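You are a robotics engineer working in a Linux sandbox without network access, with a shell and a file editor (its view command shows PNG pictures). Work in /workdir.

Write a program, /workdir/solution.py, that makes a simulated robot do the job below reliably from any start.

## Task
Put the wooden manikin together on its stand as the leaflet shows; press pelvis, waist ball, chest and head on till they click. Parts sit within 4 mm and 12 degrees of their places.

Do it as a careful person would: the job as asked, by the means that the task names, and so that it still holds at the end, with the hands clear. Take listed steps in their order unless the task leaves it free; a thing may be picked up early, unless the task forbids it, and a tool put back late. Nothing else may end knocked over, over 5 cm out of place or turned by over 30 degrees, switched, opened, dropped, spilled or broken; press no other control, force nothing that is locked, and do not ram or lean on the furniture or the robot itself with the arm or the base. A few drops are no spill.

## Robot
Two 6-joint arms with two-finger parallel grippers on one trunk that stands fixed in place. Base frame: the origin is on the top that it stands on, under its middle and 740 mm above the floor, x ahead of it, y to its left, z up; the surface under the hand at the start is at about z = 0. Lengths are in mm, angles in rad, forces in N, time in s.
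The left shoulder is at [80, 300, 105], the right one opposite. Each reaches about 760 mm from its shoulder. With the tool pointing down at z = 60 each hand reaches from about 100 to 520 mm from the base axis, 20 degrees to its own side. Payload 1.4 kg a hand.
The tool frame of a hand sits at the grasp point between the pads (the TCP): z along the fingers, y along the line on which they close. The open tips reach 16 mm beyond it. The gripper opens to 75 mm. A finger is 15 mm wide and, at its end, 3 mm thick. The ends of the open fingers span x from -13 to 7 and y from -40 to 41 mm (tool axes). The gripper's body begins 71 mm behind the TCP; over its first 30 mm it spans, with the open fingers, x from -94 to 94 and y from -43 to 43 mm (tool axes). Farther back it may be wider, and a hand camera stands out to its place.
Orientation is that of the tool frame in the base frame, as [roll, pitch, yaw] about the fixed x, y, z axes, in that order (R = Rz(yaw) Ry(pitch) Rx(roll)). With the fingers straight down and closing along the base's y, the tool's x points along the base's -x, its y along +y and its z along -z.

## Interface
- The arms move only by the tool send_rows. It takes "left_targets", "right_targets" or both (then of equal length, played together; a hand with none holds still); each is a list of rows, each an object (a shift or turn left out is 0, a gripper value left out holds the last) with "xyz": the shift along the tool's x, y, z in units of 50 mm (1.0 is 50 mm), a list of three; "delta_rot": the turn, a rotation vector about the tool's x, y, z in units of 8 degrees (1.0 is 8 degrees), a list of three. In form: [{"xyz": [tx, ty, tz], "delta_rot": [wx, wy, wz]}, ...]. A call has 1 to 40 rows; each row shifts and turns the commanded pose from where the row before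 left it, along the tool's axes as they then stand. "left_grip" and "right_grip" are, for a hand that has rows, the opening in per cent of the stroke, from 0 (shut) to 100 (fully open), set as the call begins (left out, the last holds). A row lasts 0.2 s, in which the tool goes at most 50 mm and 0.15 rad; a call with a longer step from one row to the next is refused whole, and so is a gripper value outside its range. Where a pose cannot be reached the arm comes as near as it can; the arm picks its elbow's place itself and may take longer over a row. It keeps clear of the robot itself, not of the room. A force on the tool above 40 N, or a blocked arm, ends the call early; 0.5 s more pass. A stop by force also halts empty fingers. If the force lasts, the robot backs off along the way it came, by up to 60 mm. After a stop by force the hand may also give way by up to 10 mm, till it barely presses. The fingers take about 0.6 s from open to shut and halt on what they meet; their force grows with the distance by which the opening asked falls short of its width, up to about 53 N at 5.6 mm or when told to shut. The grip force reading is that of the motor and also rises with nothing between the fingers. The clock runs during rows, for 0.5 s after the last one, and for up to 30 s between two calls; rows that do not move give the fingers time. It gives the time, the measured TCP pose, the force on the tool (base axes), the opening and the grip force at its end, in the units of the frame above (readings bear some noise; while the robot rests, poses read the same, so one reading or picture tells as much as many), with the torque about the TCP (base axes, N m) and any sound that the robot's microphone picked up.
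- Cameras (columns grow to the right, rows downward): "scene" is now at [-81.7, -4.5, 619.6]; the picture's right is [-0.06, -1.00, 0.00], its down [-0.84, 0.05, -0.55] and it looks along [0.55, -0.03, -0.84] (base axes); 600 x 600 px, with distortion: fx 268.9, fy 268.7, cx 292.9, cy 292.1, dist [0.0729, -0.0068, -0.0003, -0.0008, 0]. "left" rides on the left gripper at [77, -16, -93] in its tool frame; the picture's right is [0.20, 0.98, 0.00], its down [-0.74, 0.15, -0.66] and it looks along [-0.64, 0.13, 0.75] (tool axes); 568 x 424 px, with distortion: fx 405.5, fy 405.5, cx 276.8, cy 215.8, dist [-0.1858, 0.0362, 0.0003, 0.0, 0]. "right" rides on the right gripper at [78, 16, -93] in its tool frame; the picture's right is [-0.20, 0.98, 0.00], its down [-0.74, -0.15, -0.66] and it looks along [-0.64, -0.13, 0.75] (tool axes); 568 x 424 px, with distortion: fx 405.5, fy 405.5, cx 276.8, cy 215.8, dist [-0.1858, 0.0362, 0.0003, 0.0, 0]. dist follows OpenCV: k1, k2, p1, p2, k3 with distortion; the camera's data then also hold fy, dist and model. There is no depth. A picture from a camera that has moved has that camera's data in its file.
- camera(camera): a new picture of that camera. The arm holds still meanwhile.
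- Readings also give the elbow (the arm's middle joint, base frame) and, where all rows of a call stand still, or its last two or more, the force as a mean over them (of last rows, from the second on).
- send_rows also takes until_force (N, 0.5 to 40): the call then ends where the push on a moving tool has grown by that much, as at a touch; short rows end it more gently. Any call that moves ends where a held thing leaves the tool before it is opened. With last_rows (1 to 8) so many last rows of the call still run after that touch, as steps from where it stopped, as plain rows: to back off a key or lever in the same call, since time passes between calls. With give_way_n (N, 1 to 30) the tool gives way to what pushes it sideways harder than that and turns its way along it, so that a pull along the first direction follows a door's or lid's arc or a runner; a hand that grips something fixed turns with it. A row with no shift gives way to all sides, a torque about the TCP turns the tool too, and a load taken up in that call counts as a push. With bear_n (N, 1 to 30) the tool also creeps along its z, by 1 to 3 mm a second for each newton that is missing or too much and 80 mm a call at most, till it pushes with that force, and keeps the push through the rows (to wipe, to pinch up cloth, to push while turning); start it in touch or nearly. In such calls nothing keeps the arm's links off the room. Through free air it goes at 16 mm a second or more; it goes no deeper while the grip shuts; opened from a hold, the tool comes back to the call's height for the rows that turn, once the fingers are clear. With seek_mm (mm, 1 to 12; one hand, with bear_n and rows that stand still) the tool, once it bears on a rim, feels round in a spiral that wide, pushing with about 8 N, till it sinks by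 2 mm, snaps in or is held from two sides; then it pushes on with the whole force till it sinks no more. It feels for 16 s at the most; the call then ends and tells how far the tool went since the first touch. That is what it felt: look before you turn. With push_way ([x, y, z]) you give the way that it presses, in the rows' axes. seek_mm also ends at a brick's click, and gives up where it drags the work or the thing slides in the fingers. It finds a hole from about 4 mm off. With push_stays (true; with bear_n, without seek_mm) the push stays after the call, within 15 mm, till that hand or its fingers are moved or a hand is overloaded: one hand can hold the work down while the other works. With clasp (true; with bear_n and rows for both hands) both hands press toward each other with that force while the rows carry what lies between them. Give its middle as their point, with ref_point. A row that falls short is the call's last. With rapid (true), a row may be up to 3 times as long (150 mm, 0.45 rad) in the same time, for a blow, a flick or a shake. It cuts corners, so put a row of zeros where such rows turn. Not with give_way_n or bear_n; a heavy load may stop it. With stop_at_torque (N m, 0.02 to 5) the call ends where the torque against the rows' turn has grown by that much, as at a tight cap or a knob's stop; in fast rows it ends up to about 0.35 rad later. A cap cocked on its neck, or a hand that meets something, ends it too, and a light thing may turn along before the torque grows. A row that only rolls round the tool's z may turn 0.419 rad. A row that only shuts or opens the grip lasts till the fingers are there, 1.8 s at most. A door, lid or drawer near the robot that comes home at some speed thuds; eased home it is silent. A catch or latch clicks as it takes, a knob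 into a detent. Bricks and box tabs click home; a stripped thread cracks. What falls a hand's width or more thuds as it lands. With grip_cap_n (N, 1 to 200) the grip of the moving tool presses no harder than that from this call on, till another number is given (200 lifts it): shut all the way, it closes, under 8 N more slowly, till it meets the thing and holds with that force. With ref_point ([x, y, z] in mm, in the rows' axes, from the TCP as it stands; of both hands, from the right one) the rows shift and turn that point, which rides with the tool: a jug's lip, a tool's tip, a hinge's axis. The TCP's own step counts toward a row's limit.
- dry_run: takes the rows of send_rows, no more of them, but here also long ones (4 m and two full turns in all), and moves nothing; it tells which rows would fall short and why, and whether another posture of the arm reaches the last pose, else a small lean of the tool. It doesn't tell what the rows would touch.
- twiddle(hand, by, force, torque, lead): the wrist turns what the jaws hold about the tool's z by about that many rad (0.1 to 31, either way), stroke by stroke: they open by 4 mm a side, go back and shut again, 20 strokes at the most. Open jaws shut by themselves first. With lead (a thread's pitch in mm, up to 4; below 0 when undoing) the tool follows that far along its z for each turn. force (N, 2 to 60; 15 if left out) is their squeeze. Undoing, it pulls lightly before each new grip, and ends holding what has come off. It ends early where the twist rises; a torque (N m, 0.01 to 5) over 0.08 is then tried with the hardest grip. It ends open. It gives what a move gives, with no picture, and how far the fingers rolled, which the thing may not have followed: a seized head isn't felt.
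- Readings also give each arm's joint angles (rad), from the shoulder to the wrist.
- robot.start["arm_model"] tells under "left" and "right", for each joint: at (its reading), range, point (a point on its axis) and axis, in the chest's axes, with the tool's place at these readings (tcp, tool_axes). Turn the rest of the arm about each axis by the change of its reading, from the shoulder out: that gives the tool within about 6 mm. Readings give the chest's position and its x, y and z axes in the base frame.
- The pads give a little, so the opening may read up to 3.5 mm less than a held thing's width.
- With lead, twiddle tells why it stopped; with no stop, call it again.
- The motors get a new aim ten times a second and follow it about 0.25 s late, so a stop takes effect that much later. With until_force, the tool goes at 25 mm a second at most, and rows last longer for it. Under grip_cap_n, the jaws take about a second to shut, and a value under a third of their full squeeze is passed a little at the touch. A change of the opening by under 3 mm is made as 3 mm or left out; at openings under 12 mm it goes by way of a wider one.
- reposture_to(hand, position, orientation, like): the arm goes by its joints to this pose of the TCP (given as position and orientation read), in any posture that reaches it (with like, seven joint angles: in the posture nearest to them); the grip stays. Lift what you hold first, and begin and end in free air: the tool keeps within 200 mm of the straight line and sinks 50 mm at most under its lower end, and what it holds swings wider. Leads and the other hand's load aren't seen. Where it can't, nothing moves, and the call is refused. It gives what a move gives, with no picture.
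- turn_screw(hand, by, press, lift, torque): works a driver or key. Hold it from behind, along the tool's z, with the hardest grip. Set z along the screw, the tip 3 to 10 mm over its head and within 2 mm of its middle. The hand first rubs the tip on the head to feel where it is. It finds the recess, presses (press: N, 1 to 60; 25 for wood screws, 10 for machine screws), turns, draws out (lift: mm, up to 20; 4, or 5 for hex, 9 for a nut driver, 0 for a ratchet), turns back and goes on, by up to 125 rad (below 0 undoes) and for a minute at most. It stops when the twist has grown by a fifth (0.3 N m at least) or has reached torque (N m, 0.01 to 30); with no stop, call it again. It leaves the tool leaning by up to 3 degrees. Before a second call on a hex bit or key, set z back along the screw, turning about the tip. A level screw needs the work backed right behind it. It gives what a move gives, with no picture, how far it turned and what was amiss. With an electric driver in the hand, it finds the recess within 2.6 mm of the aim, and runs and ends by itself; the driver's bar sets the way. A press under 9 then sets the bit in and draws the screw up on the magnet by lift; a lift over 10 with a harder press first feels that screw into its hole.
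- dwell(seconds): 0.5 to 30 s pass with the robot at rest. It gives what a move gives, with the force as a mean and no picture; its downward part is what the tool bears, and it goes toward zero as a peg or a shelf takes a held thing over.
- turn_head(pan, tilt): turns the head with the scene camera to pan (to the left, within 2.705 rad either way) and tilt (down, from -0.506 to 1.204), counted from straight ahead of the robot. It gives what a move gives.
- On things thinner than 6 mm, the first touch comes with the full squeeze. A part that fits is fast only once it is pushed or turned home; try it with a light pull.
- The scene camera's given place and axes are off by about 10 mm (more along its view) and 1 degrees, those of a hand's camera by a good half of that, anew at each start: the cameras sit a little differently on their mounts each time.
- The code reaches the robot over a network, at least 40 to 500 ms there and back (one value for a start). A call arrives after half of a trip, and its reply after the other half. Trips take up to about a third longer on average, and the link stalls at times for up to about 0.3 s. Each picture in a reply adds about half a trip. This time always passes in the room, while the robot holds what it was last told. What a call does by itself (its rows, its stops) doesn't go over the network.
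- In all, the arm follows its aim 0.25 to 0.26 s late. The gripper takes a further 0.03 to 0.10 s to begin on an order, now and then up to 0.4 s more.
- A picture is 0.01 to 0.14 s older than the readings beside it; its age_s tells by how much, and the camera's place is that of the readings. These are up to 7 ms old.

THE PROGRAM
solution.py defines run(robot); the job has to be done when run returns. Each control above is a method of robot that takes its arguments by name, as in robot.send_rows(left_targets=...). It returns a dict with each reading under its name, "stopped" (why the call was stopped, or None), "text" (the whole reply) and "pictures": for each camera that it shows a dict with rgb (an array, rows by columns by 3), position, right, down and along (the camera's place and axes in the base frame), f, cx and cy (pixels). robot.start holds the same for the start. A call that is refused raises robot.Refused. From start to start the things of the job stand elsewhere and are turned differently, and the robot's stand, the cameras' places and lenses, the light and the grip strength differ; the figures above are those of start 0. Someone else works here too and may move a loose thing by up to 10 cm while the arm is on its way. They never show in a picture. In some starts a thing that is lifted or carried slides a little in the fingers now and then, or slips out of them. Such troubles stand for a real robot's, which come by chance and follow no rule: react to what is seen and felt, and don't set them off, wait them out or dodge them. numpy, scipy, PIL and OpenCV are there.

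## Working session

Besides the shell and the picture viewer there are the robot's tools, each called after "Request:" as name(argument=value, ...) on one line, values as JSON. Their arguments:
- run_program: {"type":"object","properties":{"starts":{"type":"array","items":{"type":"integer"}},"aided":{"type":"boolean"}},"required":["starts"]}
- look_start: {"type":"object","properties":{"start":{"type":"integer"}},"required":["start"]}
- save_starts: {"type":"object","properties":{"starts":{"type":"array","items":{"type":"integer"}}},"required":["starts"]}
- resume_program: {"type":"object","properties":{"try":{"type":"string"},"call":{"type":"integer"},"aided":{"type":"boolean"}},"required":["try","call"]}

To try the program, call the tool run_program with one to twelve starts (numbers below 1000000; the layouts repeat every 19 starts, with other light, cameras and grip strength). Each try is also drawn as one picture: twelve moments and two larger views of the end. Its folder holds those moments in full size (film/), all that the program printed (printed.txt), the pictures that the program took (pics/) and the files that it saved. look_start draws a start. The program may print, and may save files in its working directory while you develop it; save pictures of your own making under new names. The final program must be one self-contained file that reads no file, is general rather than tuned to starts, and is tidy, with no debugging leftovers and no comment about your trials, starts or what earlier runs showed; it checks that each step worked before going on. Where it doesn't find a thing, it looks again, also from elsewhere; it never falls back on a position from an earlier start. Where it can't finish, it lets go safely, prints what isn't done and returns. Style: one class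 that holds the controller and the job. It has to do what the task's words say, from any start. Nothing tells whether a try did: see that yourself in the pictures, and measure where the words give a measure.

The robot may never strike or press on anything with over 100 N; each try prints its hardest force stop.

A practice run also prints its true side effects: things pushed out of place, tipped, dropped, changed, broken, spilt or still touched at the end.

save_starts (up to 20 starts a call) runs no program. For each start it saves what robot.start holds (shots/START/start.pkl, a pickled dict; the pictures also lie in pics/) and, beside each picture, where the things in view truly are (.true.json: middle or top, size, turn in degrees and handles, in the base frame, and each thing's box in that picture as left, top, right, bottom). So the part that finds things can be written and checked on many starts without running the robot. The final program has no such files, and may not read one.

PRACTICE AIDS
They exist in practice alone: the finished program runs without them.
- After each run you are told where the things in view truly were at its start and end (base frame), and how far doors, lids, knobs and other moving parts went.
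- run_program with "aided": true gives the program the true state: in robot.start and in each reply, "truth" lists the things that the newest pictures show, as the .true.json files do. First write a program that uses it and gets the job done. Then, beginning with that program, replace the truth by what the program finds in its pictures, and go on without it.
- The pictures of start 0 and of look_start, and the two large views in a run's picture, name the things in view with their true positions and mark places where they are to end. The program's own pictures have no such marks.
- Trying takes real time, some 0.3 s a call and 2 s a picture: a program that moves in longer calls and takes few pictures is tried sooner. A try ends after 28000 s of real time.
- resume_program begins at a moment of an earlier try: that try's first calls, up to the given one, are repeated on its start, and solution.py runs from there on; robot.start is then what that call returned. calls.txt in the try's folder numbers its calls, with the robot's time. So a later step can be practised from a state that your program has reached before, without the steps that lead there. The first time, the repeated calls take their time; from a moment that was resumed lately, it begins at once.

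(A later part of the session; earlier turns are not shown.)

```bash
cd /workdir/dev; cat src/50_core.py
```

```text
# ---------------------------------------------------------------- the controller and the job

ROW_SHIFT, ROW_TURN, MOST_ROWS = 50.0, np.radians(8), 40
PARK = np.radians([-25, -35, 115, 45, 90, 0])
SURVEY = {"left": np.radians([[13, -34, 106, 80, 106, -76], [52, 18, 74, 75, 131, -106], [64, 21, 63, 80, 120, -55],
                              [42, 33, 40, 70, 108, 10], [45, 6, 77, 68, 49, 56], [38, 4, 87, 78, 36, 65],
                              [36, -6, 88, 63, 48, 86], [51, 7, 86, 46, 31, 75], [25, -30, 109, 80, 76, 103],
                              [11, -9, 85, 80, 31, 80], [-12, -4, 88, 78, 34, 89], [23, -1, 123, -29, 41, 82]]),
          "right": np.radians([[4, -22, 116, 77, 32, 63], [-3, -31, 107, 65, 30, 92], [-4, -31, 107, 75, 62, 75],
                               [43, -18, 91, 78, 88, 104], [44, 5, 89, 62, 50, 87], [19, 16, 77, 61, 39, 101],
                               [37, -7, 124, -19, 115, 82], [53, 5, 77, 80, 110, -58], [34, 23, 52, 76, 95, -46],
                               [-4, -18, 105, 65, 102, -105], [11, -27, 107, 80, 103, -106],
                               [5, -40, 119, 80, 117, -100], [42, -2, 118, -6, 142, -78]])}
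UNSEEN_HEIGHT = 190.0
MAST = np.array([(0, 0, z, 45) for z in range(0, 640, 40)], float)
TRAVEL_MARGIN, CRUISING_HEIGHT = 8.0, 110.0
FOUND, STILL_THERE, CERTAIN = 0.48, 0.33, 0.62                    # shares of a thing's outline
# How far a view may be from where the joint readings put it.
FIXED_VIEW, SURVEY_VIEW, LOOSE_VIEW = np.repeat([(0.05, 0.0002), (0.25, 0.0008), (1.2, 0.004)], 3, axis=1)
KIT_LOW, KIT_HIGH = np.array([40.0, -540.0]), np.array([620.0, 440.0])
GRIP_FORCE, PRESS_FORCES = 30.0, (4, 7, 10, 13, 16, 20, 24, 28, 32)
PICK_SPARE, PLACE_SPARE = 15.0, 7.0                              # how much wider than a part the fingers open
STANDOFF, LIFT, HOVER = 40.0, 30.0, 3.5
DETOUR_COST, MOST_MOVES = 1.5, 90

Setback = RuntimeError


class ManikinBuilder:
    def __init__(self, robot):
        self.robot = robot
        self.reading = robot.start
        self.chance = np.random.default_rng(0)
        self.arms = {hand: Record(errors=np.zeros(ERROR_COUNT), play=np.zeros(6), trim=np.zeros(3), aim=self.read_pose(hand),
                                  mount=None, held=None, grasp=None, width=0.0, placing=False, barred=[], tried=[])
                     for hand in HANDS}
        self.things, self.seats, self.furniture = [], make_seats(), MAST
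        self.figure = None                  # the stand with the parts that are on it
        self.clues = []                     # places at which to look for missing things
        self.clicked = False

    # ------------------------------------------------------------ readings

    def read_pose(self, hand):
        rotation = Rotation.from_euler("xyz", self.reading[hand + "_orientation"]).as_matrix()
        return make_pose(rotation, self.reading[hand + "_position"])

    def joints(self, hand):
        return solve_joints(hand, self.read_pose(hand))

    def gap(self, hand):
        return float(self.reading[hand + "_finger_gap"])

    def links(self, hand, joints, play=0.0):
        return true_links(hand, joints, play, self.arms[hand].errors)

    def tool(self, hand):
        """Where the tool truly is."""
        return self.links(hand, self.joints(hand), self.arms[hand].play)[-1]

    def joints_for(self, hand, pose):
        """The joint readings at which the tool truly has a pose, or each of several."""
        errors = self.arms[hand].errors
        angles = solve_joints(hand, inverse(foot_error(hand, errors)) @ pose)
        return angles - errors[6:12] - sag(hand, angles)

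    # ------------------------------------------------------------ moving

    def send(self, hand, aims, rest=0, **options):
        """Takes the commanded pose through some poses. A move that is cut short is a setback."""
        arm = self.arms[hand]
        aims = list(aims)
        aims += [aims[-1] if aims else arm.aim] * rest
        for first in range(0, len(aims), MOST_ROWS):
            batch = aims[first:first + MOST_ROWS]
            steps = [inverse(a) @ b for a, b in zip([arm.aim] + batch, batch)]
            rows = [{"xyz": (step[:3, 3] / ROW_SHIFT).tolist(),
                     "delta_rot": (turn_vector(step[:3, :3]) / ROW_TURN).tolist()} for step in steps]
            before = self.joints(hand)
            self.reading = self.robot.send_rows(**{hand + "_targets": rows}, **options)
            arm.play = np.clip(arm.play + np.nan_to_num(self.joints(hand) - before) / 0.003, -1, 1)
            arm.aim = batch[-1]
            self.clicked |= any(sound in str(self.reading.get("heard")) for sound in ("snap", "click"))
            self.log_move(hand, len(rows), options)  #D
            if self.reading["stopped"] or "out of reach" in self.reading["text"]:
                arm.aim, arm.trim = self.read_pose(hand), np.zeros(3)
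                raise Setback(f"the {hand} arm stopped: {self.reading['stopped'] or 'out of reach'}")

    def grip(self, hand, gap, **options):
        """Opens the fingers to a gap, or shuts them."""
        gap = min(gap, OPEN_GAP)
        if not gap or abs(gap - self.gap(hand)) > 2.5:
            self.send(hand, [], 1, **{hand + "_grip": float(100 * gap / OPEN_GAP)}, **options)

    def glide(self, hand, pose, step=10.0, rest=0):
        """Takes the tool straight to a pose."""
        arm = self.arms[hand]
        joints = self.joints_for(hand, pose)
        if joint_room(joints) < 0:
            raise Setback(f"the {hand} arm does not reach")
        way = deviation(shift(arm.trim) @ link_poses(hand, joints)[-1], arm.aim)
        count = int(max(np.linalg.norm(way[:3]), 170 * np.linalg.norm(way[3:])) / step) + 1
        self.send(hand, [nudge(arm.aim, way * share) for share in np.arange(1, count + 1) / count], rest)

    def settle(self, hand, pose, within, step=10.0):
        """Glides to a pose and trims the command till the soft joints have truly got there."""
        for _ in range(3):
            self.glide(hand, pose, step, rest=1)
            miss = deviation(pose, self.tool(hand))[:3]
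            if np.linalg.norm(miss * (1, 1, 0.45)) < within:
                break
            self.arms[hand].trim = self.arms[hand].trim + np.clip(0.7 * miss, -3, 3)

    def ease(self, hand, way, stir=0.0):
        """Shifts the command slowly. With a radius to stir by it circles on the way, so that what touches slides."""
        count = max(int(np.linalg.norm(way) / 1.2) + 1, int(4 * stir))
        shares = np.arange(1, count + 1) / count
        circles = about(2, np.arange(count) * 1.3 + self.chance.uniform(0, 7))[..., 0]
        ways = np.outer(shares, way) + circles * stir * np.sqrt(np.sin(np.pi * shares).clip(0))[:, None]
        self.send(hand, shift(ways) @ self.arms[hand].aim, 1)

    def follow(self, hand, path, step=28.0, rest=0):
        """Goes along straight lines between joint readings."""
        arm = self.arms[hand]
        arm.trim = np.zeros(3)
        last, aims = solve_joints(hand, arm.aim), []
        for joints in path:
            fine = link_poses(hand, np.linspace(last, joints, 21))[-1]
            rates = [(np.linalg.norm(way[:3]) / step, np.linalg.norm(way[3:]) / (step * 0.0045))
                     for way in map(deviation, fine[1:], fine[:-1])]
            aims += list(link_poses(hand, np.linspace(last, joints, int(20 * np.max(rates)) + 2)[1:])[-1])
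            last = joints
        try:
            self.send(hand, aims, rest)
        except Setback:
            onward = solve_joints(hand, np.array(aims))
            nearest = joint_span(onward, self.joints(hand)).argmin()
            arm.barred.append(onward[min(nearest + 2, len(aims) - 1)])
            raise
        if len(aims) > 3:
            lately = self.joints(hand) - solve_joints(hand, aims[-3])
            arm.play = np.where(np.abs(lately) > 0.012, np.sign(lately), arm.play)

    def travel(self, hand, joints, rest=0):
        """Goes to some joint readings round all that is in the way, the other arm going aside if need be."""
        path = self.find_path(hand, self.joints(hand), joints)
        aside = None if path else self.find_path(OTHER[hand], self.joints(OTHER[hand]), PARK)
        if aside:
            self.follow(OTHER[hand], aside)
            path = self.find_path(hand, self.joints(hand), joints)
        if not path:
            raise Setback(f"the {hand} arm finds no clear way")
        self.follow(hand, path, rest=rest)

    # ------------------------------------------------------------ keeping clear

    def obstacles(self, *without):
        """The furniture and the things that no hand holds, as rows of (x, y, z, radius)."""
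        return np.concatenate([self.furniture] + [as_balls(carry(thing.pose, thing.kind.skin), 0.5) for thing in self.things
                                                  if thing.pose is not None and thing not in without
                                                  and not self.holder(thing)])

    def arm_cover(self, hand, joints=None):
        """An arm with its load, as rows of (x, y, z, radius)."""
        links = self.links(hand, self.joints(hand) if joints is None else joints)
        middles, radii = arm_balls(links)
        corners = np.concatenate([*hand_corners(hand, links[-1], self.gap(hand)), carry(links[-1], self.load(hand))])
        return np.r_[np.c_[middles, radii + 15], [np.r_[arm_foot(hand) - UP * 30, 90]], as_balls(corners, 30)]

    def holder(self, thing):
        return next((hand for hand, arm in self.arms.items() if arm.held is thing), None)

    def load(self, hand):
        """Points on what a hand holds, in the tool's frame."""
        arm = self.arms[hand]
        return np.zeros((0, 3)) if arm.held is None else carry(arm.grasp, arm.held.kind.rough_skin)

    def floor(self, points, grow=4.0):
        """The height of what things rest on under each point, with the board taken as somewhat larger."""
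        if self.figure is None:
            return np.full(points.shape[:-1], UNSEEN_HEIGHT)
        off_board = np.abs((points[..., :2] - self.board[:2, 3]) @ self.board[:2, :2]) - BOARD_HALF
        return np.where(np.maximum(off_board[..., 0], off_board[..., 1]) < grow, BOARD_TOP, 0.0)

    def headroom(self, hand, tools, gaps, load=np.zeros((0, 3))):
        """For each tool pose, how high hand and load are over the table."""
        fingers, palm = hand_corners(hand, tools, gaps)
        points = np.concatenate([fingers, palm - UP * 7, carry(tools, load)], -2)
        return (points[..., 2] - self.floor(points)).min(-1)

    def clearance(self, hand, joints, gaps, balls, load=np.zeros((0, 3))):
        """For each row of joint readings, how far arm, hand and load are from some balls."""
        links = self.links(hand, joints)
        room = np.array([hand_room(hand, tool, gap, balls) for tool, gap in zip(links[-1], np.broadcast_to(gaps, len(joints)))])
        room = np.minimum(room, own_room(hand, links))
        for barred in self.arms[hand].barred:
            room = np.minimum(room, joint_span(joints, barred) / 4 - 10)
        middles, radii = arm_balls(links)
        coarse = balls[np.unique(np.round(balls[:, :3] / 16) @ (1, 1e3, 1e6), return_index=True)[1]]
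        for middle, radius in zip(middles.transpose(1, 0, 2), radii):
            room = np.minimum(room, (cdist(middle, coarse[:, :3]) - coarse[:, 3]).min(1) - radius - 8)
        if len(load):
            distance, nearest = cKDTree(balls[:, :3]).query(carry(links[-1], load))
            room = np.minimum(room, (distance - balls[nearest, 3]).min(1))
        return room

    def find_path(self, hand, start, goal):
        """A list of joint readings that rises, crosses over the loose things and sinks to the goal, or None."""
        balls = np.r_[self.obstacles(), self.arm_cover(OTHER[hand])]
        gap, load = self.gap(hand), self.load(hand)

        def room(joints):
            return np.minimum(self.clearance(hand, joints, gap, balls, load),
                              self.headroom(hand, self.links(hand, joints)[-1], gap, load) - level)

        def is_free(a, b):
            line = np.linspace(a, b, int(joint_span(a, b) / 9) + 2)
            needed = np.minimum(TRAVEL_MARGIN, (margins + 0.1 * joint_span(line[:, None], ends)).min(1))
            return all((room(line[k::4]) >= needed[k::4]).all() for k in range(min(4, len(line))))

        level, ends = 0.0, np.array([start, goal])
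        margins, raised, heights = room(ends) - 1, [], []
        if margins[1] < -1:
            return None
        for end in ends:
            tool = self.links(hand, end)[-1]
            height = self.headroom(hand, tool, gap, load)
            for rise in np.linspace(max(CRUISING_HEIGHT - height, 0) if self.figure else 0, 0, 4):
                joints = self.joints_for(hand, shift(UP * rise) @ tool) if rise else end
                if not rise or joint_room(joints) > 0.05 and is_free(end, joints):
                    break
            raised.append(joints)
            heights.append(height + rise)
        level, ends = max(min(*heights, CRUISING_HEIGHT) - 30, 0), np.array(raised)
        margins = np.minimum(room(ends) - 1, TRAVEL_MARGIN)
        between = connect(*ends, is_free, self.chance)
        return between and [joints for joints, last in zip([*between, goal], [start, *between])
                            if joints is goal or joint_span(joints, last) > 1]
```

```bash
cd /workdir/dev; cat src/60_seeing.py
```

```text
    # ------------------------------------------------------------ seeing

    def shoot(self, hand, spread=FIXED_VIEW):
        """A new view from a hand's camera."""
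        for holder, arm in self.arms.items():
            if arm.held:
                arm.held.pose = self.tool(holder) @ arm.grasp
        view = self.make_view(hand, self.robot.camera(camera=hand)["pictures"][hand], spread)
        if self.arms[hand].mount is not None:
            view.pose = view.prior = self.expected_camera(view)[0]
            self.develop(view)
        return view

    def make_view(self, hand, picture, spread):
        rgb, filled = straighten(picture)
        axes = Rotation.from_matrix(np.array([picture[way] for way in ("right", "down", "along")]).T).as_matrix()
        given, other = make_pose(axes, picture["position"]), OTHER[hand]
        return Record(hand=hand, rgb=rgb, filled=filled, given=given, pose=given, prior=given, spread=spread,
                      play=self.arms[hand].play, read_tool=self.read_pose(hand), gap=self.gap(hand),
                      other_hand=hand_screens(other, self.tool(other), self.gap(other), PALM))

    def develop(self, view):
        """Adds the maps that outlines are looked for in, and marks what the hand itself leaves open."""
        rgb = view.rgb.astype(np.float32) / self.arms[view.hand].white
        view.tones = np.dstack([cv2.GaussianBlur(rgb, (0, 0), 0.7) @ TONE_MIX.T, woodiness(rgb)])
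        view.usable = cv2.erode(view.filled.astype(np.float32), np.ones((7, 7)))
        own_hand = hand_screens(view.hand, inverse(self.mount(view.hand)), view.gap)
        view.open = view.usable * (1 - covered_by(np.eye(4), [row[:2] for row in own_hand], 4))

    def mount(self, hand):
        """Where the camera truly is in the tool's frame."""
        arm = self.arms[hand]
        return arm.mount @ make_pose(turn(arm.errors[3:6]), arm.errors[:3])

    def expected_camera(self, view):
        arm = self.arms[view.hand]
        joints = solve_joints(view.hand, view.given @ inverse(arm.mount))
        return true_camera(view.hand, joints, view.play, arm.errors, arm.mount)

    def screens(self, view):
        """All that may hide something in a view."""
        rows = hand_screens(view.hand, view.pose @ inverse(self.mount(view.hand)), view.gap) + view.other_hand
        return gather_screens(rows + [(piece, thing.pose, 0.7, thing) for thing in self.things
                                      if thing.pose is not None for piece in thing.kind.pieces])

    def camera_equations(self, views, tracks, tolerance):
        """What the joint readings say about the views' poses. With tracks, the arms' errors are found anew."""
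        if tracks is None:
            weight = np.concatenate([view.spread for view in views]) ** -2.0
            return np.diag(weight), -weight * np.concatenate([deviation(view.pose, view.prior) for view in views])
        expected = [self.expected_camera(view) for view in views]
        change = np.concatenate([np.kron([view.hand == hand for hand in HANDS], by_errors)
                                 for view, (_, by_errors) in zip(views, expected)])
        off = np.concatenate([deviation(view.pose, pose) for view, (pose, _) in zip(views, expected)])
        off += change @ np.concatenate([self.arms[hand].errors for hand in HANDS])
        gain = np.tile(ERROR_SPREAD, 2)[:, None] ** 2 * change.T
        weight = np.linalg.inv(np.diag(np.tile(SURVEY_VIEW, len(views)) ** 2) + change @ gain)
        for hand, errors in zip(HANDS, (gain @ weight @ off).reshape(2, -1)):
            self.arms[hand].errors = errors
        firmness, pull, miss = track_equations(np.array([view.pose for view in views]), tracks, tolerance)
        self.last_cal = miss, off @ weight @ off / len(off)  #D
        return firmness + weight, -pull - weight @ off

    def fit(self, views, things, reaches, tracks=None):
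        """Moves things and views from where they are expected till the outlines lie on the pictures' edges.

        There is a round for each reach (in pixels). Afterwards a thing's support tells what share of its
        outline was found.
        """
        for moving in [*things, *views]:
            moving.pose = moving.prior
        first = 6 * len(things)
        size = first + 6 * len(views)
        screens, edges = [self.screens(view) for view in views if things], {}
        for number, reach in enumerate(reaches):
            terms = []
            for (i, view), (j, thing) in product(enumerate(views), enumerate(things)):
                if number == 0 or reach != reaches[number - 1] and (i, j) in edges:
                    edges[i, j] = visible_edges(view, thing, screens[i], max(EDGE_SPACING, reach))
                    if len(edges[i, j].points) < 4:
                        del edges[i, j]
                if (i, j) in edges:
                    terms.append((np.r_[6 * j:6 * j + 6, first + 6 * i:first + 6 * i + 6],
                                  measure_edges(view, thing, edges[i, j], reach), edges[i, j]))
            known, drawn = np.zeros((size, size)), np.zeros(size)
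            known[first:, first:], drawn[first:] = self.camera_equations(views, tracks, 0.6 * reach)
            for j, thing in enumerate(things):
                known[6 * j:6 * j + 6, 6 * j:6 * j + 6] = thing.firmness
                drawn[6 * j:6 * j + 6] = -thing.firmness @ deviation(thing.pose, thing.prior)
            step = np.zeros(size)
            for _ in range(3):
                firmness, pull = known.copy(), drawn.copy()
                for place, change, edge in terms:
                    left = (edge.miss - change @ step[place]) / (0.7 * reach)
                    weight = edge.sure / (1 + left ** 2) ** 2 / max(0.8, 0.6 * reach) ** 2
                    firmness[np.ix_(place, place)] += change.T * weight @ change
                    pull[place] += change.T @ (weight * edge.miss)
                step = np.linalg.solve(firmness, pull)
            for moving, part in zip([*things, *views], step.reshape(-1, 6)):
                moving.pose = nudge(moving.pose, part)
        for j, thing in enumerate(things):
            mine = [edge for (_, k), edge in edges.items() if k == j]
            thing.seen = sum(len(edge.miss) for edge in mine)
            found = sum((edge.sure * np.exp(-0.5 * (edge.miss / 1.2) ** 2)).sum() for edge in mine)
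            thing.support = found / (thing.seen + 10)
        for view in views if tracks else ():
            view.prior = view.pose

    def refit(self, views, things, guesses):
        """Fits things with the first of them starting from each of some poses in turn, and keeps the best outcome."""
        outcomes = []
        for guess in guesses:
            things[0].prior = guess
            self.fit(views, things, [10, 6, 4, 2.5, 1.5, 1.5])
            outcomes.append((things[0].support + 0.03 * (not outcomes), [vars(each).copy() for each in things + views]))
            if things[0].support > CERTAIN:
                break
        if len(outcomes)>1: log('    guesses',np.array([o[0] for o in outcomes]))  #D
        for each, state in zip(things + views, max(outcomes, key=lambda outcome: outcome[0])[1]):
            vars(each).update(state)

    def recheck(self, views, thing):
        """Fits a resting thing anew, and counts it as missing if the views show that it is gone."""
        stands = thing.pose[2, 2] > 0.997 and thing.kind is not ARM
        pose = upright(thing.pose, thing.pose[2, 3]) if stands else thing.pose
        expect(thing, (1.8, 1.0, 0.015 if stands else 0.05, 0.1), pose)
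        self.refit(views, [thing], [pose, *shift(about(2, np.arange(6) * np.pi / 3)[..., 0] * 7) @ pose])
        log('recheck',thing.kind.name,deviation(thing.pose,pose)*[1,1,1,57,57,57],thing.support,thing.seen); self.snap('re',views[:2],[thing])  #D
        if thing.seen < 25:
            thing.pose = pose
        elif thing.support < STILL_THERE:
            self.lose(thing)

    def lose(self, thing):
        self.clues.insert(0, middle_of(thing) * (1, 1, 0))
        thing.pose = None

    # ------------------------------------------------------------ finding the kit

    def survey(self):
        """Views of the table and the leaflet from high above, with each hand in turn."""
        views = []
        for hand in HANDS:
            for joints in SURVEY[hand]:
                with suppress(Setback):
                    self.travel(hand, joints, rest=3)
                    views.append(self.shoot(hand))
            self.travel(hand, PARK)
        return views

    def calibrate(self, views):
        """Finds the errors of both arms and cameras from the spots that the views share. Gives those spots."""
        for hand, arm in self.arms.items():
            mine = [view for view in views if view.hand == hand]
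            mounts = np.array([inverse(view.read_tool) @ view.given for view in mine])
            arm.mount = make_pose(Rotation.from_matrix(mounts[:, :3, :3]).mean().as_matrix(), mounts[:, :3, 3].mean(0))
            arm.white = white_of(mine)
        tracks = feature_tracks(views)
        self.fit(views, [], [100] * 3 + [30] * 2 + [12] * 2 + [5] * 2 + [2.5] * 2 + [1.5] * 3, tracks)
        for view in views:
            self.develop(view)
        log('calib',len(tracks.view),self.last_cal)  #D
        return tracks

    def find_kit(self, views, tracks):
        """Finds the posts with the hanging arms and the stand, and levels the calibration by them."""
        xs, ys, masks = np.arange(150, 600, 4.0), np.arange(-520, 440, 4.0), [view.open for view in views]
        columns = wood_volume(views, masks, make_grid(xs, ys, np.arange(30, 135, 10.0))).mean(2)
        best = 0.0
        for yaw in np.arange(-0.3, 0.31, 0.02):
            offsets = np.outer([229, -229, 256, -256], about(2, yaw)[:2, 1]) / 4
            both = sum(np.sqrt(ndimage.shift(columns, -offset, order=1) + 0.01) for offset in offsets)
            if both.max() > best:
                i, j = np.unravel_index(both.argmax(), both.shape)
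                best, between = both.max(), make_pose(about(2, yaw), (xs[i], ys[j], BOARD_TOP))
        posts = [make_thing(POST, between @ make_pose(about(2, half), (0, y, 0))) for y, half in ((229, 0), (-229, np.pi))]
        hanging = [make_thing(ARM, post.pose @ shift(UP * POST.height) @ ARM_DROOP) for post in posts]
        stand = make_thing(STAND, make_pose(between[:3, :3], find_disc(views, carry(between, (-90, 0, 0)))))
        self.things = [stand, *posts, *hanging]
        self.fit(views, [expect(thing, (10, 10, 0.03, 0.05)) for thing in self.things], [12, 12, 8, 8, 5, 3, 2])
        log('kit',[(t.kind.name,t.pose[:3,3],round(t.support,2)) for t in self.things])  #D
        for thing in (stand, *posts):
            expect(thing, (20, 0.1, 0.001, 0.1), upright(thing.pose, BOARD_TOP))
        for thing in hanging:
            expect(thing, (20, 20, 0.1, 0.1))
        self.fit(views, self.things, [4, 3, 3, 2, 1.5, 1.5], tracks)
        log('kit',self.last_cal,[(t.kind.name,t.pose[:3,3],round(t.support,2)) for t in self.things])  #D
        for hand in HANDS: log(self.arms[hand].errors*np.r_[1,1,1,[57.3]*9,1,1,1,57.3,57.3])  #D
        if min(thing.support for thing in self.things) < STILL_THERE:
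            raise Setback("the stand and the posts are not made out")
        self.figure = stand
        left, right = (post.pose[:2, 3] for post in posts)
        self.board = make_pose(about(2, np.arctan2(*((left - right) * (-1, 1)))), (*(left + right) / 2, 0)) @ shift((35, -5, 0))

    def furnish(self):
        """Covers the mast, the leaflet, the board's pins and whatever may stand to the sides of the kit with balls."""
        y, z = np.mgrid[-LEAFLET_HALF:LEAFLET_HALF + 1:20, 0:LEAFLET_TOP:16].reshape(2, -1)
        balls = [as_balls(np.c_[LEAFLET_FOOT + LEAFLET_LEAN * z + 12, y, z], 18),
                 as_balls(np.pad(BOARD_PINS, (0, 1))[:-1] + UP * (BOARD_TOP + 3), 2)]
        ys = np.concatenate([carry(inverse(self.board) @ thing.pose, thing.kind.rough_skin)[:, 1] for thing in self.things
                             if thing.pose is not None])
        for side, (beyond, radius) in product((1, -1), ((22, 22), (52, 22), (70, 40), (125, 40), (180, 40))):
            edge, x = max(BOARD_HALF[1] + 50, (side * ys).max() + 3), np.arange(-280, 120, 0.8 * radius)
            balls.append(as_balls(np.c_[x, 0 * x + side * (edge + beyond), 0 * x + radius], radius))
        balls = np.concatenate(balls)
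        self.furniture = np.r_[MAST, np.c_[carry(self.board, balls[:, :3]), balls[:, 3]]]

    def missing(self):
        return [thing for thing in self.things if thing.pose is None]

    def find_loose(self, views, low, high):
        """Looks for the missing things between two corners on the table.

        Gives the places of the wood that could not be made out.
        """
        grid = make_grid(*(np.arange(a, b, VOXEL) for a, b in zip((*low, 1), (*high, 90))))
        x, y, z = np.moveaxis(carry(inverse(self.board).astype(np.float32), grid).astype(np.float32), -1, 0)
        alive = (z > self.floor(grid[:, :, :1]) + 2) & ((np.abs(y) > LEAFLET_HALF) | (x < LEAFLET_FOOT + LEAFLET_LEAN * z - 12))
        volume, masks = np.zeros(alive.shape, np.float32), [view.open for view in views]
        unclear, explained = [], [thing for thing in self.things if thing.pose is not None]
        untried = np.ones(alive.shape[:2])
        while self.missing() and len(unclear) < 10:
            if explained:
                placed = [(piece, thing.pose) for thing in explained for piece in thing.kind.pieces if piece.stuff != "black"]
                masks = [mask * (1 - covered_by(view.prior, placed, 3)) for view, mask in zip(views, masks)]
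                volume[alive] = wood_volume(views, masks, grid[alive])
                alive, explained = volume > 0.1, []
            mass = ndimage.gaussian_filter(np.maximum(volume - 0.4, 0).sum(2), 2) * untried
            if mass.max() < 0.3:
                break
            spot = grid[np.unravel_index(mass.argmax(), mass.shape)][0]
            best = self.best_fit(nearest_views(views, spot + UP * 20, 7), self.guess_poses(volume, grid[0, 0, 0], spot))
            log('  blob',spot[:2],float(mass.max()),best.kind.name,float(best.support),best.seen)  #D
            if best.support > FOUND:
                explained = [next(thing for thing in self.missing() if thing.kind is best.kind)]
                explained[0].pose = best.pose
            else:
                untried *= np.linalg.norm(grid[:, :, 0] - spot, axis=-1) > 20
                unclear.append(spot)
        return unclear

    def search(self):
        """Takes new views round the next clue and looks in them for the missing things."""
        spot, views = self.clues.pop(0), []
        for _ in range(6):
            with suppress(Setback):
                hand, joints = self.plan_viewing(spot + UP * 20, views)
                self.travel(hand, joints, rest=3)
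                views.append(self.shoot(hand, LOOSE_VIEW))
        log('search',spot,len(views)); self.keep_survey(views,f"search{_LOG['calls']}")  #D
        if len(views) < 3:
            return
        if self.figure.pose is None:
            return self.find_figure(views, spot)
        for thing in self.things:
            if thing.kind.rests and thing.pose is not None and np.linalg.norm(thing.pose[:3, 3] - spot) < 130 and not self.holder(thing):
                self.recheck(views, thing)
        unclear = self.find_loose(views, spot[:2] - 140, spot[:2] + 140)
        self.clues[:0] = [place for place in unclear if np.linalg.norm(place - spot) > 50][:1]

    def find_figure(self, views, near):
        figure = expect(self.figure, (4, 0.5, 0.003, 0.15), shift(find_disc(views, near)))
        self.refit(views, [figure], figure.pose @ make_pose(about(2, np.radians([0, 15, -15, 30, -30, 50, -50, 70, -70]))))
        log('figure',figure.pose[:3,3],figure.support)  #D
        if figure.support < STILL_THERE:
            figure.pose = None

    def best_fit(self, views, guesses):
        """Of some things that are guessed to rest at about the same place, the one that fits best."""
        def evidence(thing):
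            points = carry(thing.pose, thing.kind.rough_skin)
            sunk, afloat = -(points[:, 2] - self.floor(points, -4)).min(), (points[:, 2] - self.floor(points)).min()
            thing.support -= 0.05 * max(sunk - 2, afloat - 4, 0)
            return (thing.support - 0.35) * np.sqrt(thing.seen)

        for thing in guesses:
            self.fit(views, [expect(thing, (5, 2, 0.1, 0.3))], [8, 5, 3])
        guesses = sorted(guesses, key=evidence)[-4:]
        for thing in guesses:
            self.fit(views, [expect(thing, (5, 3, 0.2, 0.3))], [5, 3, 2, 1.5])
        return max(guesses, key=evidence)

    def guess_poses(self, volume, origin, spot):
        """Things of the missing kinds in the resting poses near a spot that best fill a volume of wood."""
        places = spot + np.c_[np.mgrid[-7:8, -7:8].reshape(2, -1).T * VOXEL, np.zeros(225)]
        places[:, 2] = self.floor(places, 0)
        guesses = []
        for kind in {thing.kind.name: thing.kind for thing in self.missing()}.values():
            core = kind.core[::len(kind.core) // 120 + 1]
            for rest in kind.rests:
                stands = rest[2, 2] > 0.99
                count = 1 if stands and kind.symmetry == 0 else 24
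                scored = []
                for yaw in np.arange(count // 2 if stands and kind.symmetry == 2 else count) * 2 * np.pi / count:
                    rotation = about(2, yaw) @ rest
                    offset = -np.r_[(core @ rotation.T)[:, :2].mean(0), (kind.points @ rotation[2]).min()]
                    cells = (places[:, None] + core @ rotation.T + offset - origin) / VOXEL
                    filling = ndimage.map_coordinates(volume, cells.transpose(2, 0, 1), order=0).mean(1)
                    scored.append((filling.max(), yaw, make_pose(rotation, places[filling.argmax()] + offset)))
                scored.sort(key=lambda row: -row[0])
                turned = [row for row in scored if np.cos(row[1] - scored[0][1]) < 0.3]
                guesses += [((filling - 0.3) * len(kind.core) ** 0.3, make_thing(kind, pose))
                            for filling, _, pose in scored[:1] + turned[:1]]
        return [thing for _, thing in sorted(guesses, key=lambda row: -row[0])[:12]]
```

```bash
cd /workdir/dev; cat src/70_planning.py src/90_job.py
```

```text
    # ------------------------------------------------------------ planning

    def seat_pose(self, seat):
        return self.figure.pose @ seat_on_stand(seat)

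    def pose_costs(self, hand, tools, gaps, balls=None):
        """What it costs to take or leave something at each of some tool poses; infinite where that cannot be done.

        Without balls only the table and the arm's reach are minded. A hand that already holds a part
        makes do with less room.
        """
        slack = 4.0 * (self.arms[hand].held is not None)
        costs = np.full(len(tools), np.inf)
        keep = np.nonzero(tools[:, 2, 2] < 0.35 + slack / 20)[0]
        keep = keep[joint_room(solve_joints(hand, tools[keep])) > 0]
        keep = keep[self.headroom(hand, tools[keep], gaps[keep]) > 1.8 - 1.5 * slack]
        if not len(keep):
            return costs
        stages = [tools[keep] @ shift(UP * -STANDOFF * share) for share in (0, 0.4, 1)] + [shift(UP * LIFT) @ tools[keep]]
        joints = np.array([self.joints_for(hand, stage) for stage in stages]).reshape(4, -1, 6)
        ease, room = joint_room(joints).min(0), np.full(len(keep), AMPLE_ROOM)
        for stage in joints if balls is not None else ():
            alive = (ease > 0.06 - slack / 100) & (room > 1.5 - slack)
            if alive.any():
                room[alive] = np.minimum(room[alive], self.clearance(hand, stage[alive], gaps[keep][alive], balls))
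        costs[keep] = np.where((ease > 0.06 - slack / 100) & (room > 1.5 - slack), 1.5 * (1 - ease / 0.35).clip(0) ** 2
                               + 3 * (1 - room / 9).clip(0) ** 2, np.inf)
        for tried in self.arms[hand].tried:
            costs[keep] += 2 * np.exp(-(np.nan_to_num(joint_span(joints[0], tried)) / 120) ** 2)
        return costs

    def grasp_costs(self, hand, kind, pose, placing, wanted=True, balls=None, grasps=None):
        """The cost of each grasp with a part at a pose, for each of the part's spins."""
        grasps = grasps or kind.grasps
        costs = np.full((len(grasps.poses), len(kind.spins)), np.inf)
        i, j = np.nonzero(np.broadcast_to(wanted, costs.shape[::-1]).T)
        tools = (pose @ kind.spins)[j] @ grasps.poses[i]
        gaps = np.clip(grasps.widths[i] + (PLACE_SPARE if placing else PICK_SPARE), LEAST_GAP, OPEN_GAP)
        costs[i, j] = self.pose_costs(hand, tools, gaps, balls)
        if placing:
            pixels = project(self.mount(hand), (inverse(tools) @ pose)[:, :3, 3])[0]
            steepness = unit((pose - tools @ self.mount(hand))[:, :3, 3])[:, 2]
            costs[i, j] += 5 * steepness ** 2 + (np.abs(pixels - CENTRE) > 0.7 * CENTRE).any(1)
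        else:
            costs[i, j] += 0.6 * (1 + tools[:, 2, 2])
        return costs

    def plan_move(self, thing, goals, placing, extras=0.0):
        """The cheapest way to take a thing to one of some poses in one grasp, or None. Goals may cost extra."""
        kind, balls = thing.kind, self.obstacles(thing)
        extras, offers, best = np.broadcast_to(extras, len(goals)), [], Record(cost=np.inf)
        taking = {hand: self.grasp_costs(hand, kind, thing.pose, False) for hand in HANDS}
        checked = {hand: np.zeros(len(kind.grasps.poses), bool) for hand in HANDS}
        for hand, (goal, extra) in product(HANDS, zip(goals, extras)):
            fixed = taking[hand].min(1) - kind.grasps.worth + extra
            rough = fixed + self.grasp_costs(hand, kind, goal, placing, np.isfinite(fixed)).min(1)
            order = rough.argsort()[:np.isfinite(rough).sum()]
            size = 300 // len(kind.spins)
            offers += [(rough[order[k]], hand, goal, extra, order[k:k + size]) for k in range(0, len(order), size)]
        for least, hand, goal, extra, numbers in sorted(offers, key=lambda offer: offer[0]):
            if least > best.cost - 0.3:
                break
            wanted = np.isin(np.arange(len(checked[hand])), numbers) & np.isfinite(taking[hand]).any(1)
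            leaving = self.grasp_costs(hand, kind, goal, placing, wanted, balls).min(1)
            new = np.isfinite(leaving) & ~checked[hand]
            taking[hand][new] = self.grasp_costs(hand, kind, thing.pose, False, new, balls)[new]
            checked[hand] |= new
            total = taking[hand].min(1) + leaving - kind.grasps.worth + extra
            k = total.argmin()
            if total[k] < best.cost:
                best = Record(cost=total[k], hand=hand, thing=thing, placing=placing, width=kind.grasps.widths[k],
                              goal=goal,  #D
                              grasp=kind.spins[taking[hand][k].argmin()] @ kind.grasps.poses[k])
        return best if np.isfinite(best.cost) else None

    def free_spots(self, thing):
        """Places on the table with room round them, before the stand and to either side of it."""
        places = np.mgrid[130:430:10, -270:230:10].reshape(2, -1).T
        balls = self.obstacles(thing)
        balls = balls[balls[:, 2] < 120]
        distance, nearest = cKDTree(balls[:, :2]).query(places)
        on_edge = self.floor(places, 45) != self.floor(places, -45)
        room = np.minimum(distance - balls[nearest, 3], 85) - 100 * on_edge
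        spots = np.array([places[(room - 0.2 * np.linalg.norm(places - wish, axis=1)).argmax()]
                          for wish in ((190, 0), (300, 140), (300, -170))])
        return np.c_[spots, self.floor(spots)]

    def stopovers(self, thing, goals):
        """Poses in which a part could be put down to be taken anew, and what it costs to go on from each to a goal."""
        kind, balls = thing.kind, self.obstacles(thing)
        leaving = {hand: np.min([self.grasp_costs(hand, kind, goal, True, balls=balls).min(1) for goal in goals], 0)
                   - kind.grasps.worth for hand in HANDS}
        poses, costs = [], []
        for spot, rest in product(self.free_spots(thing), kind.rests):
            stands = rest[2, 2] > 0.99
            for heading in np.radians(np.arange(0, (360, 180, 1)[(1, 2, 0).index(kind.symmetry)] if stands else 360, 20)):
                pose = resting(kind, about(2, heading) @ rest, spot)
                onward = min((leaving[hand] + self.grasp_costs(hand, kind, pose, False, np.isfinite(leaving[hand]),
                                                               balls if stands else None).min(1)).min() for hand in HANDS)
                poses.append(pose)
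                costs.append(min(onward, 9 + 2 * self.chance.random()) + 3 * (not stands) + 2 * (1 - rest[2, 2]))
        return poses, np.array(costs)

    def plan_placing(self, hand, goals, placing, extras=0.0):
        """Which of some poses suits the held part as it lies in the fingers: its number and spun form, or None."""
        arm = self.arms[hand]
        kind, balls = arm.held.kind, self.obstacles()
        grasps = Record(poses=inverse(arm.grasp)[None], widths=np.array([self.gap(hand) + 1.5]))
        costs = np.array([self.grasp_costs(hand, kind, goal, placing, balls=balls, grasps=grasps)[0] for goal in goals])
        costs += np.reshape(extras, (-1, 1))
        number, spin = np.unravel_index(costs.argmin(), costs.shape)
        log('placing costs',costs.min(1)[:4],costs.min())  #D
        return (number, goals[number] @ kind.spins[spin]) if np.isfinite(costs.min()) else None

    def camera_posts(self, hand, point, dips, distances, count):
        """Random joint readings at which a hand's camera looks at a point, with the camera's places."""
        heading, roll, nod, shake, dip, distance = self.chance.uniform(
            *zip((0, 2 * np.pi), (0, 2 * np.pi), (-0.33, 0.05), (-0.25, 0.25), dips, distances), (count, 6)).T
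        rotations = about(2, heading) @ about(1, np.pi / 2 + dip) @ about(2, roll)
        eyes = point - rotations[..., 2] * distance[:, None]
        tools = make_pose(rotations @ about(0, nod) @ about(1, shake), eyes) @ inverse(self.mount(hand))
        keep = np.nonzero(joint_room(solve_joints(hand, tools)) > 0.14)[0]
        keep = keep[self.headroom(hand, tools[keep], OPEN_GAP, self.load(hand)) > 20]
        return self.joints_for(hand, tools[keep]), eyes[keep]

    def best_posts(self, hand, point, joints, eyes, costs, balls, screens):
        """Of some posts for a camera, the cheap ones that have room and a clear sight of a point: their numbers and costs."""
        keep = costs.argsort()[:1500]
        keep = keep[self.clearance(hand, joints[keep], OPEN_GAP, balls, self.load(hand)) >= AMPLE_ROOM][:50] if len(keep) else keep
        screens = screens + [(piece, thing.pose, 2.0, thing) for thing in self.things for piece in thing.kind.pieces
                             if thing.pose is not None and not self.holder(thing)
                             and np.linalg.norm((carry(thing.pose, piece.middle) - point)[:2]) > 27]
        marks = point + np.array(list(product((-10, 10), (-14, 14), (-8, 2, 14))))
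        for k in keep:
            own_hand = hand_screens(hand, self.links(hand, joints[k])[-1], OPEN_GAP)
            costs[k] += 5 * np.any([hidden_by(piece, carry(inverse(pose), eyes[k]), carry(inverse(pose), marks), margin)
                                    for piece, pose, margin, _ in screens + own_hand], 0).mean()
        return keep[costs[keep].argsort()]

    def plan_watching(self, hand, point, working, dip):
        """Joint readings, best first, from which a hand's camera sees a point across the other camera's view.

        The other arm is to go through some joint readings.
        """
        joints, eyes = self.camera_posts(hand, point, (-0.25, 1.0), (170, 300), 40000)
        other, ways = OTHER[hand], unit(point - eyes)
        other_tool = self.links(other, working[0])[-1]
        other_way = unit(point - (other_tool @ self.mount(other))[:3, 3])
        costs = (3 * (ways @ other_way) ** 2 + 3 * (ways[:, 2] + dip) ** 2 + np.linalg.norm(point - eyes, axis=1) / 120
                 + joint_span(joints, self.joints(hand)) / 1500)
        balls = np.concatenate([self.obstacles(), *(self.arm_cover(other, stage) for stage in working)])
        keep = self.best_posts(hand, point, joints, eyes, costs, balls, hand_screens(other, other_tool, self.gap(other), PALM))
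        log('watch',len(keep),costs[keep][:2],ways[keep[:1]],other_way)  #D
        return joints[keep]

    def plan_viewing(self, point, views):
        """A hand and joint readings for one more view of a point from above, unlike the views that there are."""
        offers = []
        for hand in HANDS:
            joints, eyes = self.camera_posts(hand, point, (0.6, 1.45), (270, 380), 6000)
            costs = (joint_span(joints, self.joints(hand)) / 1200 + (self.arms[hand].held is not None)
                     + (1 - self.headroom(hand, self.links(hand, joints)[-1], OPEN_GAP) / CRUISING_HEIGHT).clip(0) * 5)
            for view in views:
                costs += 3 * np.exp(-(angle_between(eyes - point, view.pose[:3, 3] - point) / 0.5) ** 2)
            offers += [(costs[k], hand, joints[k]) for k in self.best_posts(hand, point, joints, eyes, costs, self.obstacles(), [])[:1]]
        if not offers:
            raise Setback("no camera gets a view")
        return min(offers, key=lambda offer: offer[0])[1:]

    # ------------------------------------------------------------ the job

    def look_round(self):
        """Raises both arms, calibrates them and finds the kit."""
        self.things = []
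        for hand in HANDS:
            if self.tool(hand)[2, 3] < UNSEEN_HEIGHT:
                self.follow(hand, [self.joints(hand) - (0, 0.35, 0, 0, 0, 0)])
            self.travel(hand, PARK)
        views = self.survey()
        self.keep_survey(views)  #D
        self.find_kit(views, self.calibrate(views))
        self.things += [make_thing(kind) for kind in LOOSE_KINDS]
        self.clues = self.find_loose(views, KIT_LOW, KIT_HIGH)
        self.furnish()

    def take_next(self, kind, goals):
        """Picks up a part of a kind, to fit it or, where no one grasp serves, to put it down more handily."""
        loose = [thing for thing in self.things if thing.kind is kind and thing.pose is not None]
        plans = [self.plan_move(thing, goals, True) for thing in loose]
        for thing in loose if min((plan.cost for plan in plans if plan), default=np.inf) > DETOUR_COST + 2 else ():
            poses, costs = self.stopovers(thing, goals)
            plans.append(self.plan_move(thing, poses, False, costs + DETOUR_COST + 3 * thing.stopovers))
        if not any(plans):
            raise Setback(f"no hand gets at the {kind.name}")
        plan = min(filter(None, plans), key=lambda plan: plan.cost)
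        log('PLAN',kind.name,plan.hand,plan.cost,plan.thing.pose[:3,3],plan.goal[:3,3],plan.grasp[:3,3],plan.grasp[:3,2])  #D
        self.pick(plan)

    def deliver(self, hand, seats):
        """Fits the held part to one of some seats, or puts it down if the grasp does not allow that."""
        arm, goals = self.arms[hand], [self.seat_pose(seat) for seat in seats]
        found = arm.placing and self.plan_placing(hand, goals, True)
        if found:
            return self.fit_part(hand, seats[found[0]], found[1])
        poses, costs = self.stopovers(arm.held, goals)
        found = self.plan_placing(hand, poses, False, costs)
        if not found:
            raise Setback(f"there is no place to put the {arm.held.kind.name} down")
        self.put_down(hand, found[1])

    def advance(self, seats):
        """Makes the next move towards filling some seats of one kind."""
        holding = [hand for hand in HANDS if self.arms[hand].held]
        needed = [thing for thing in self.missing() if thing is self.figure or thing.kind is seats[0].kind]
        if needed and not self.clues:
            self.clues = [np.array([x, y, 0.0]) for x, y in product((200, 420), (250, -50, -350))]
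        if self.missing() and self.clues:
            self.search()
            if not self.missing():
                self.clues = []
                self.furnish()
        elif holding:
            self.deliver(holding[0], seats)
        else:
            self.take_next(seats[0].kind, [self.seat_pose(seat) for seat in seats])

    def take_stock(self):
        """After a setback, finds out whether the hands still hold their parts."""
        for hand, arm in self.arms.items():
            if arm.held:
                self.reading = self.robot.dwell(seconds=1.5)
                if self.gap(hand) < max(arm.width - 5, 1.5):
                    arm.held.pose = self.tool(hand) @ arm.grasp
                    self.lose(arm.held)
                    arm.held = None

    def build(self):
        for _ in range(MOST_MOVES):
            empty = [seat for seat in self.seats if seat.pose is None]
            if not empty:
                break
            self.checkpoint()  #D
            try:
                if self.figure is None:
                    self.look_round()
                else:
                    self.advance([seat for seat in empty if seat.kind is empty[0].kind])
            except (Setback, self.robot.Refused) as setback:
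                print("Setback:", setback)
                log('SETBACK',setback); self.count_setback()  #D
                self.take_stock()
        for hand in HANDS:
            with suppress(Setback):
                self.travel(hand, PARK)
        empty = [seat.name for seat in self.seats if seat.pose is None]
        print("Not put on: " + ", ".join(empty) if empty else "The manikin is put together.")


def run(robot):
    ManikinBuilder(robot).build()
```

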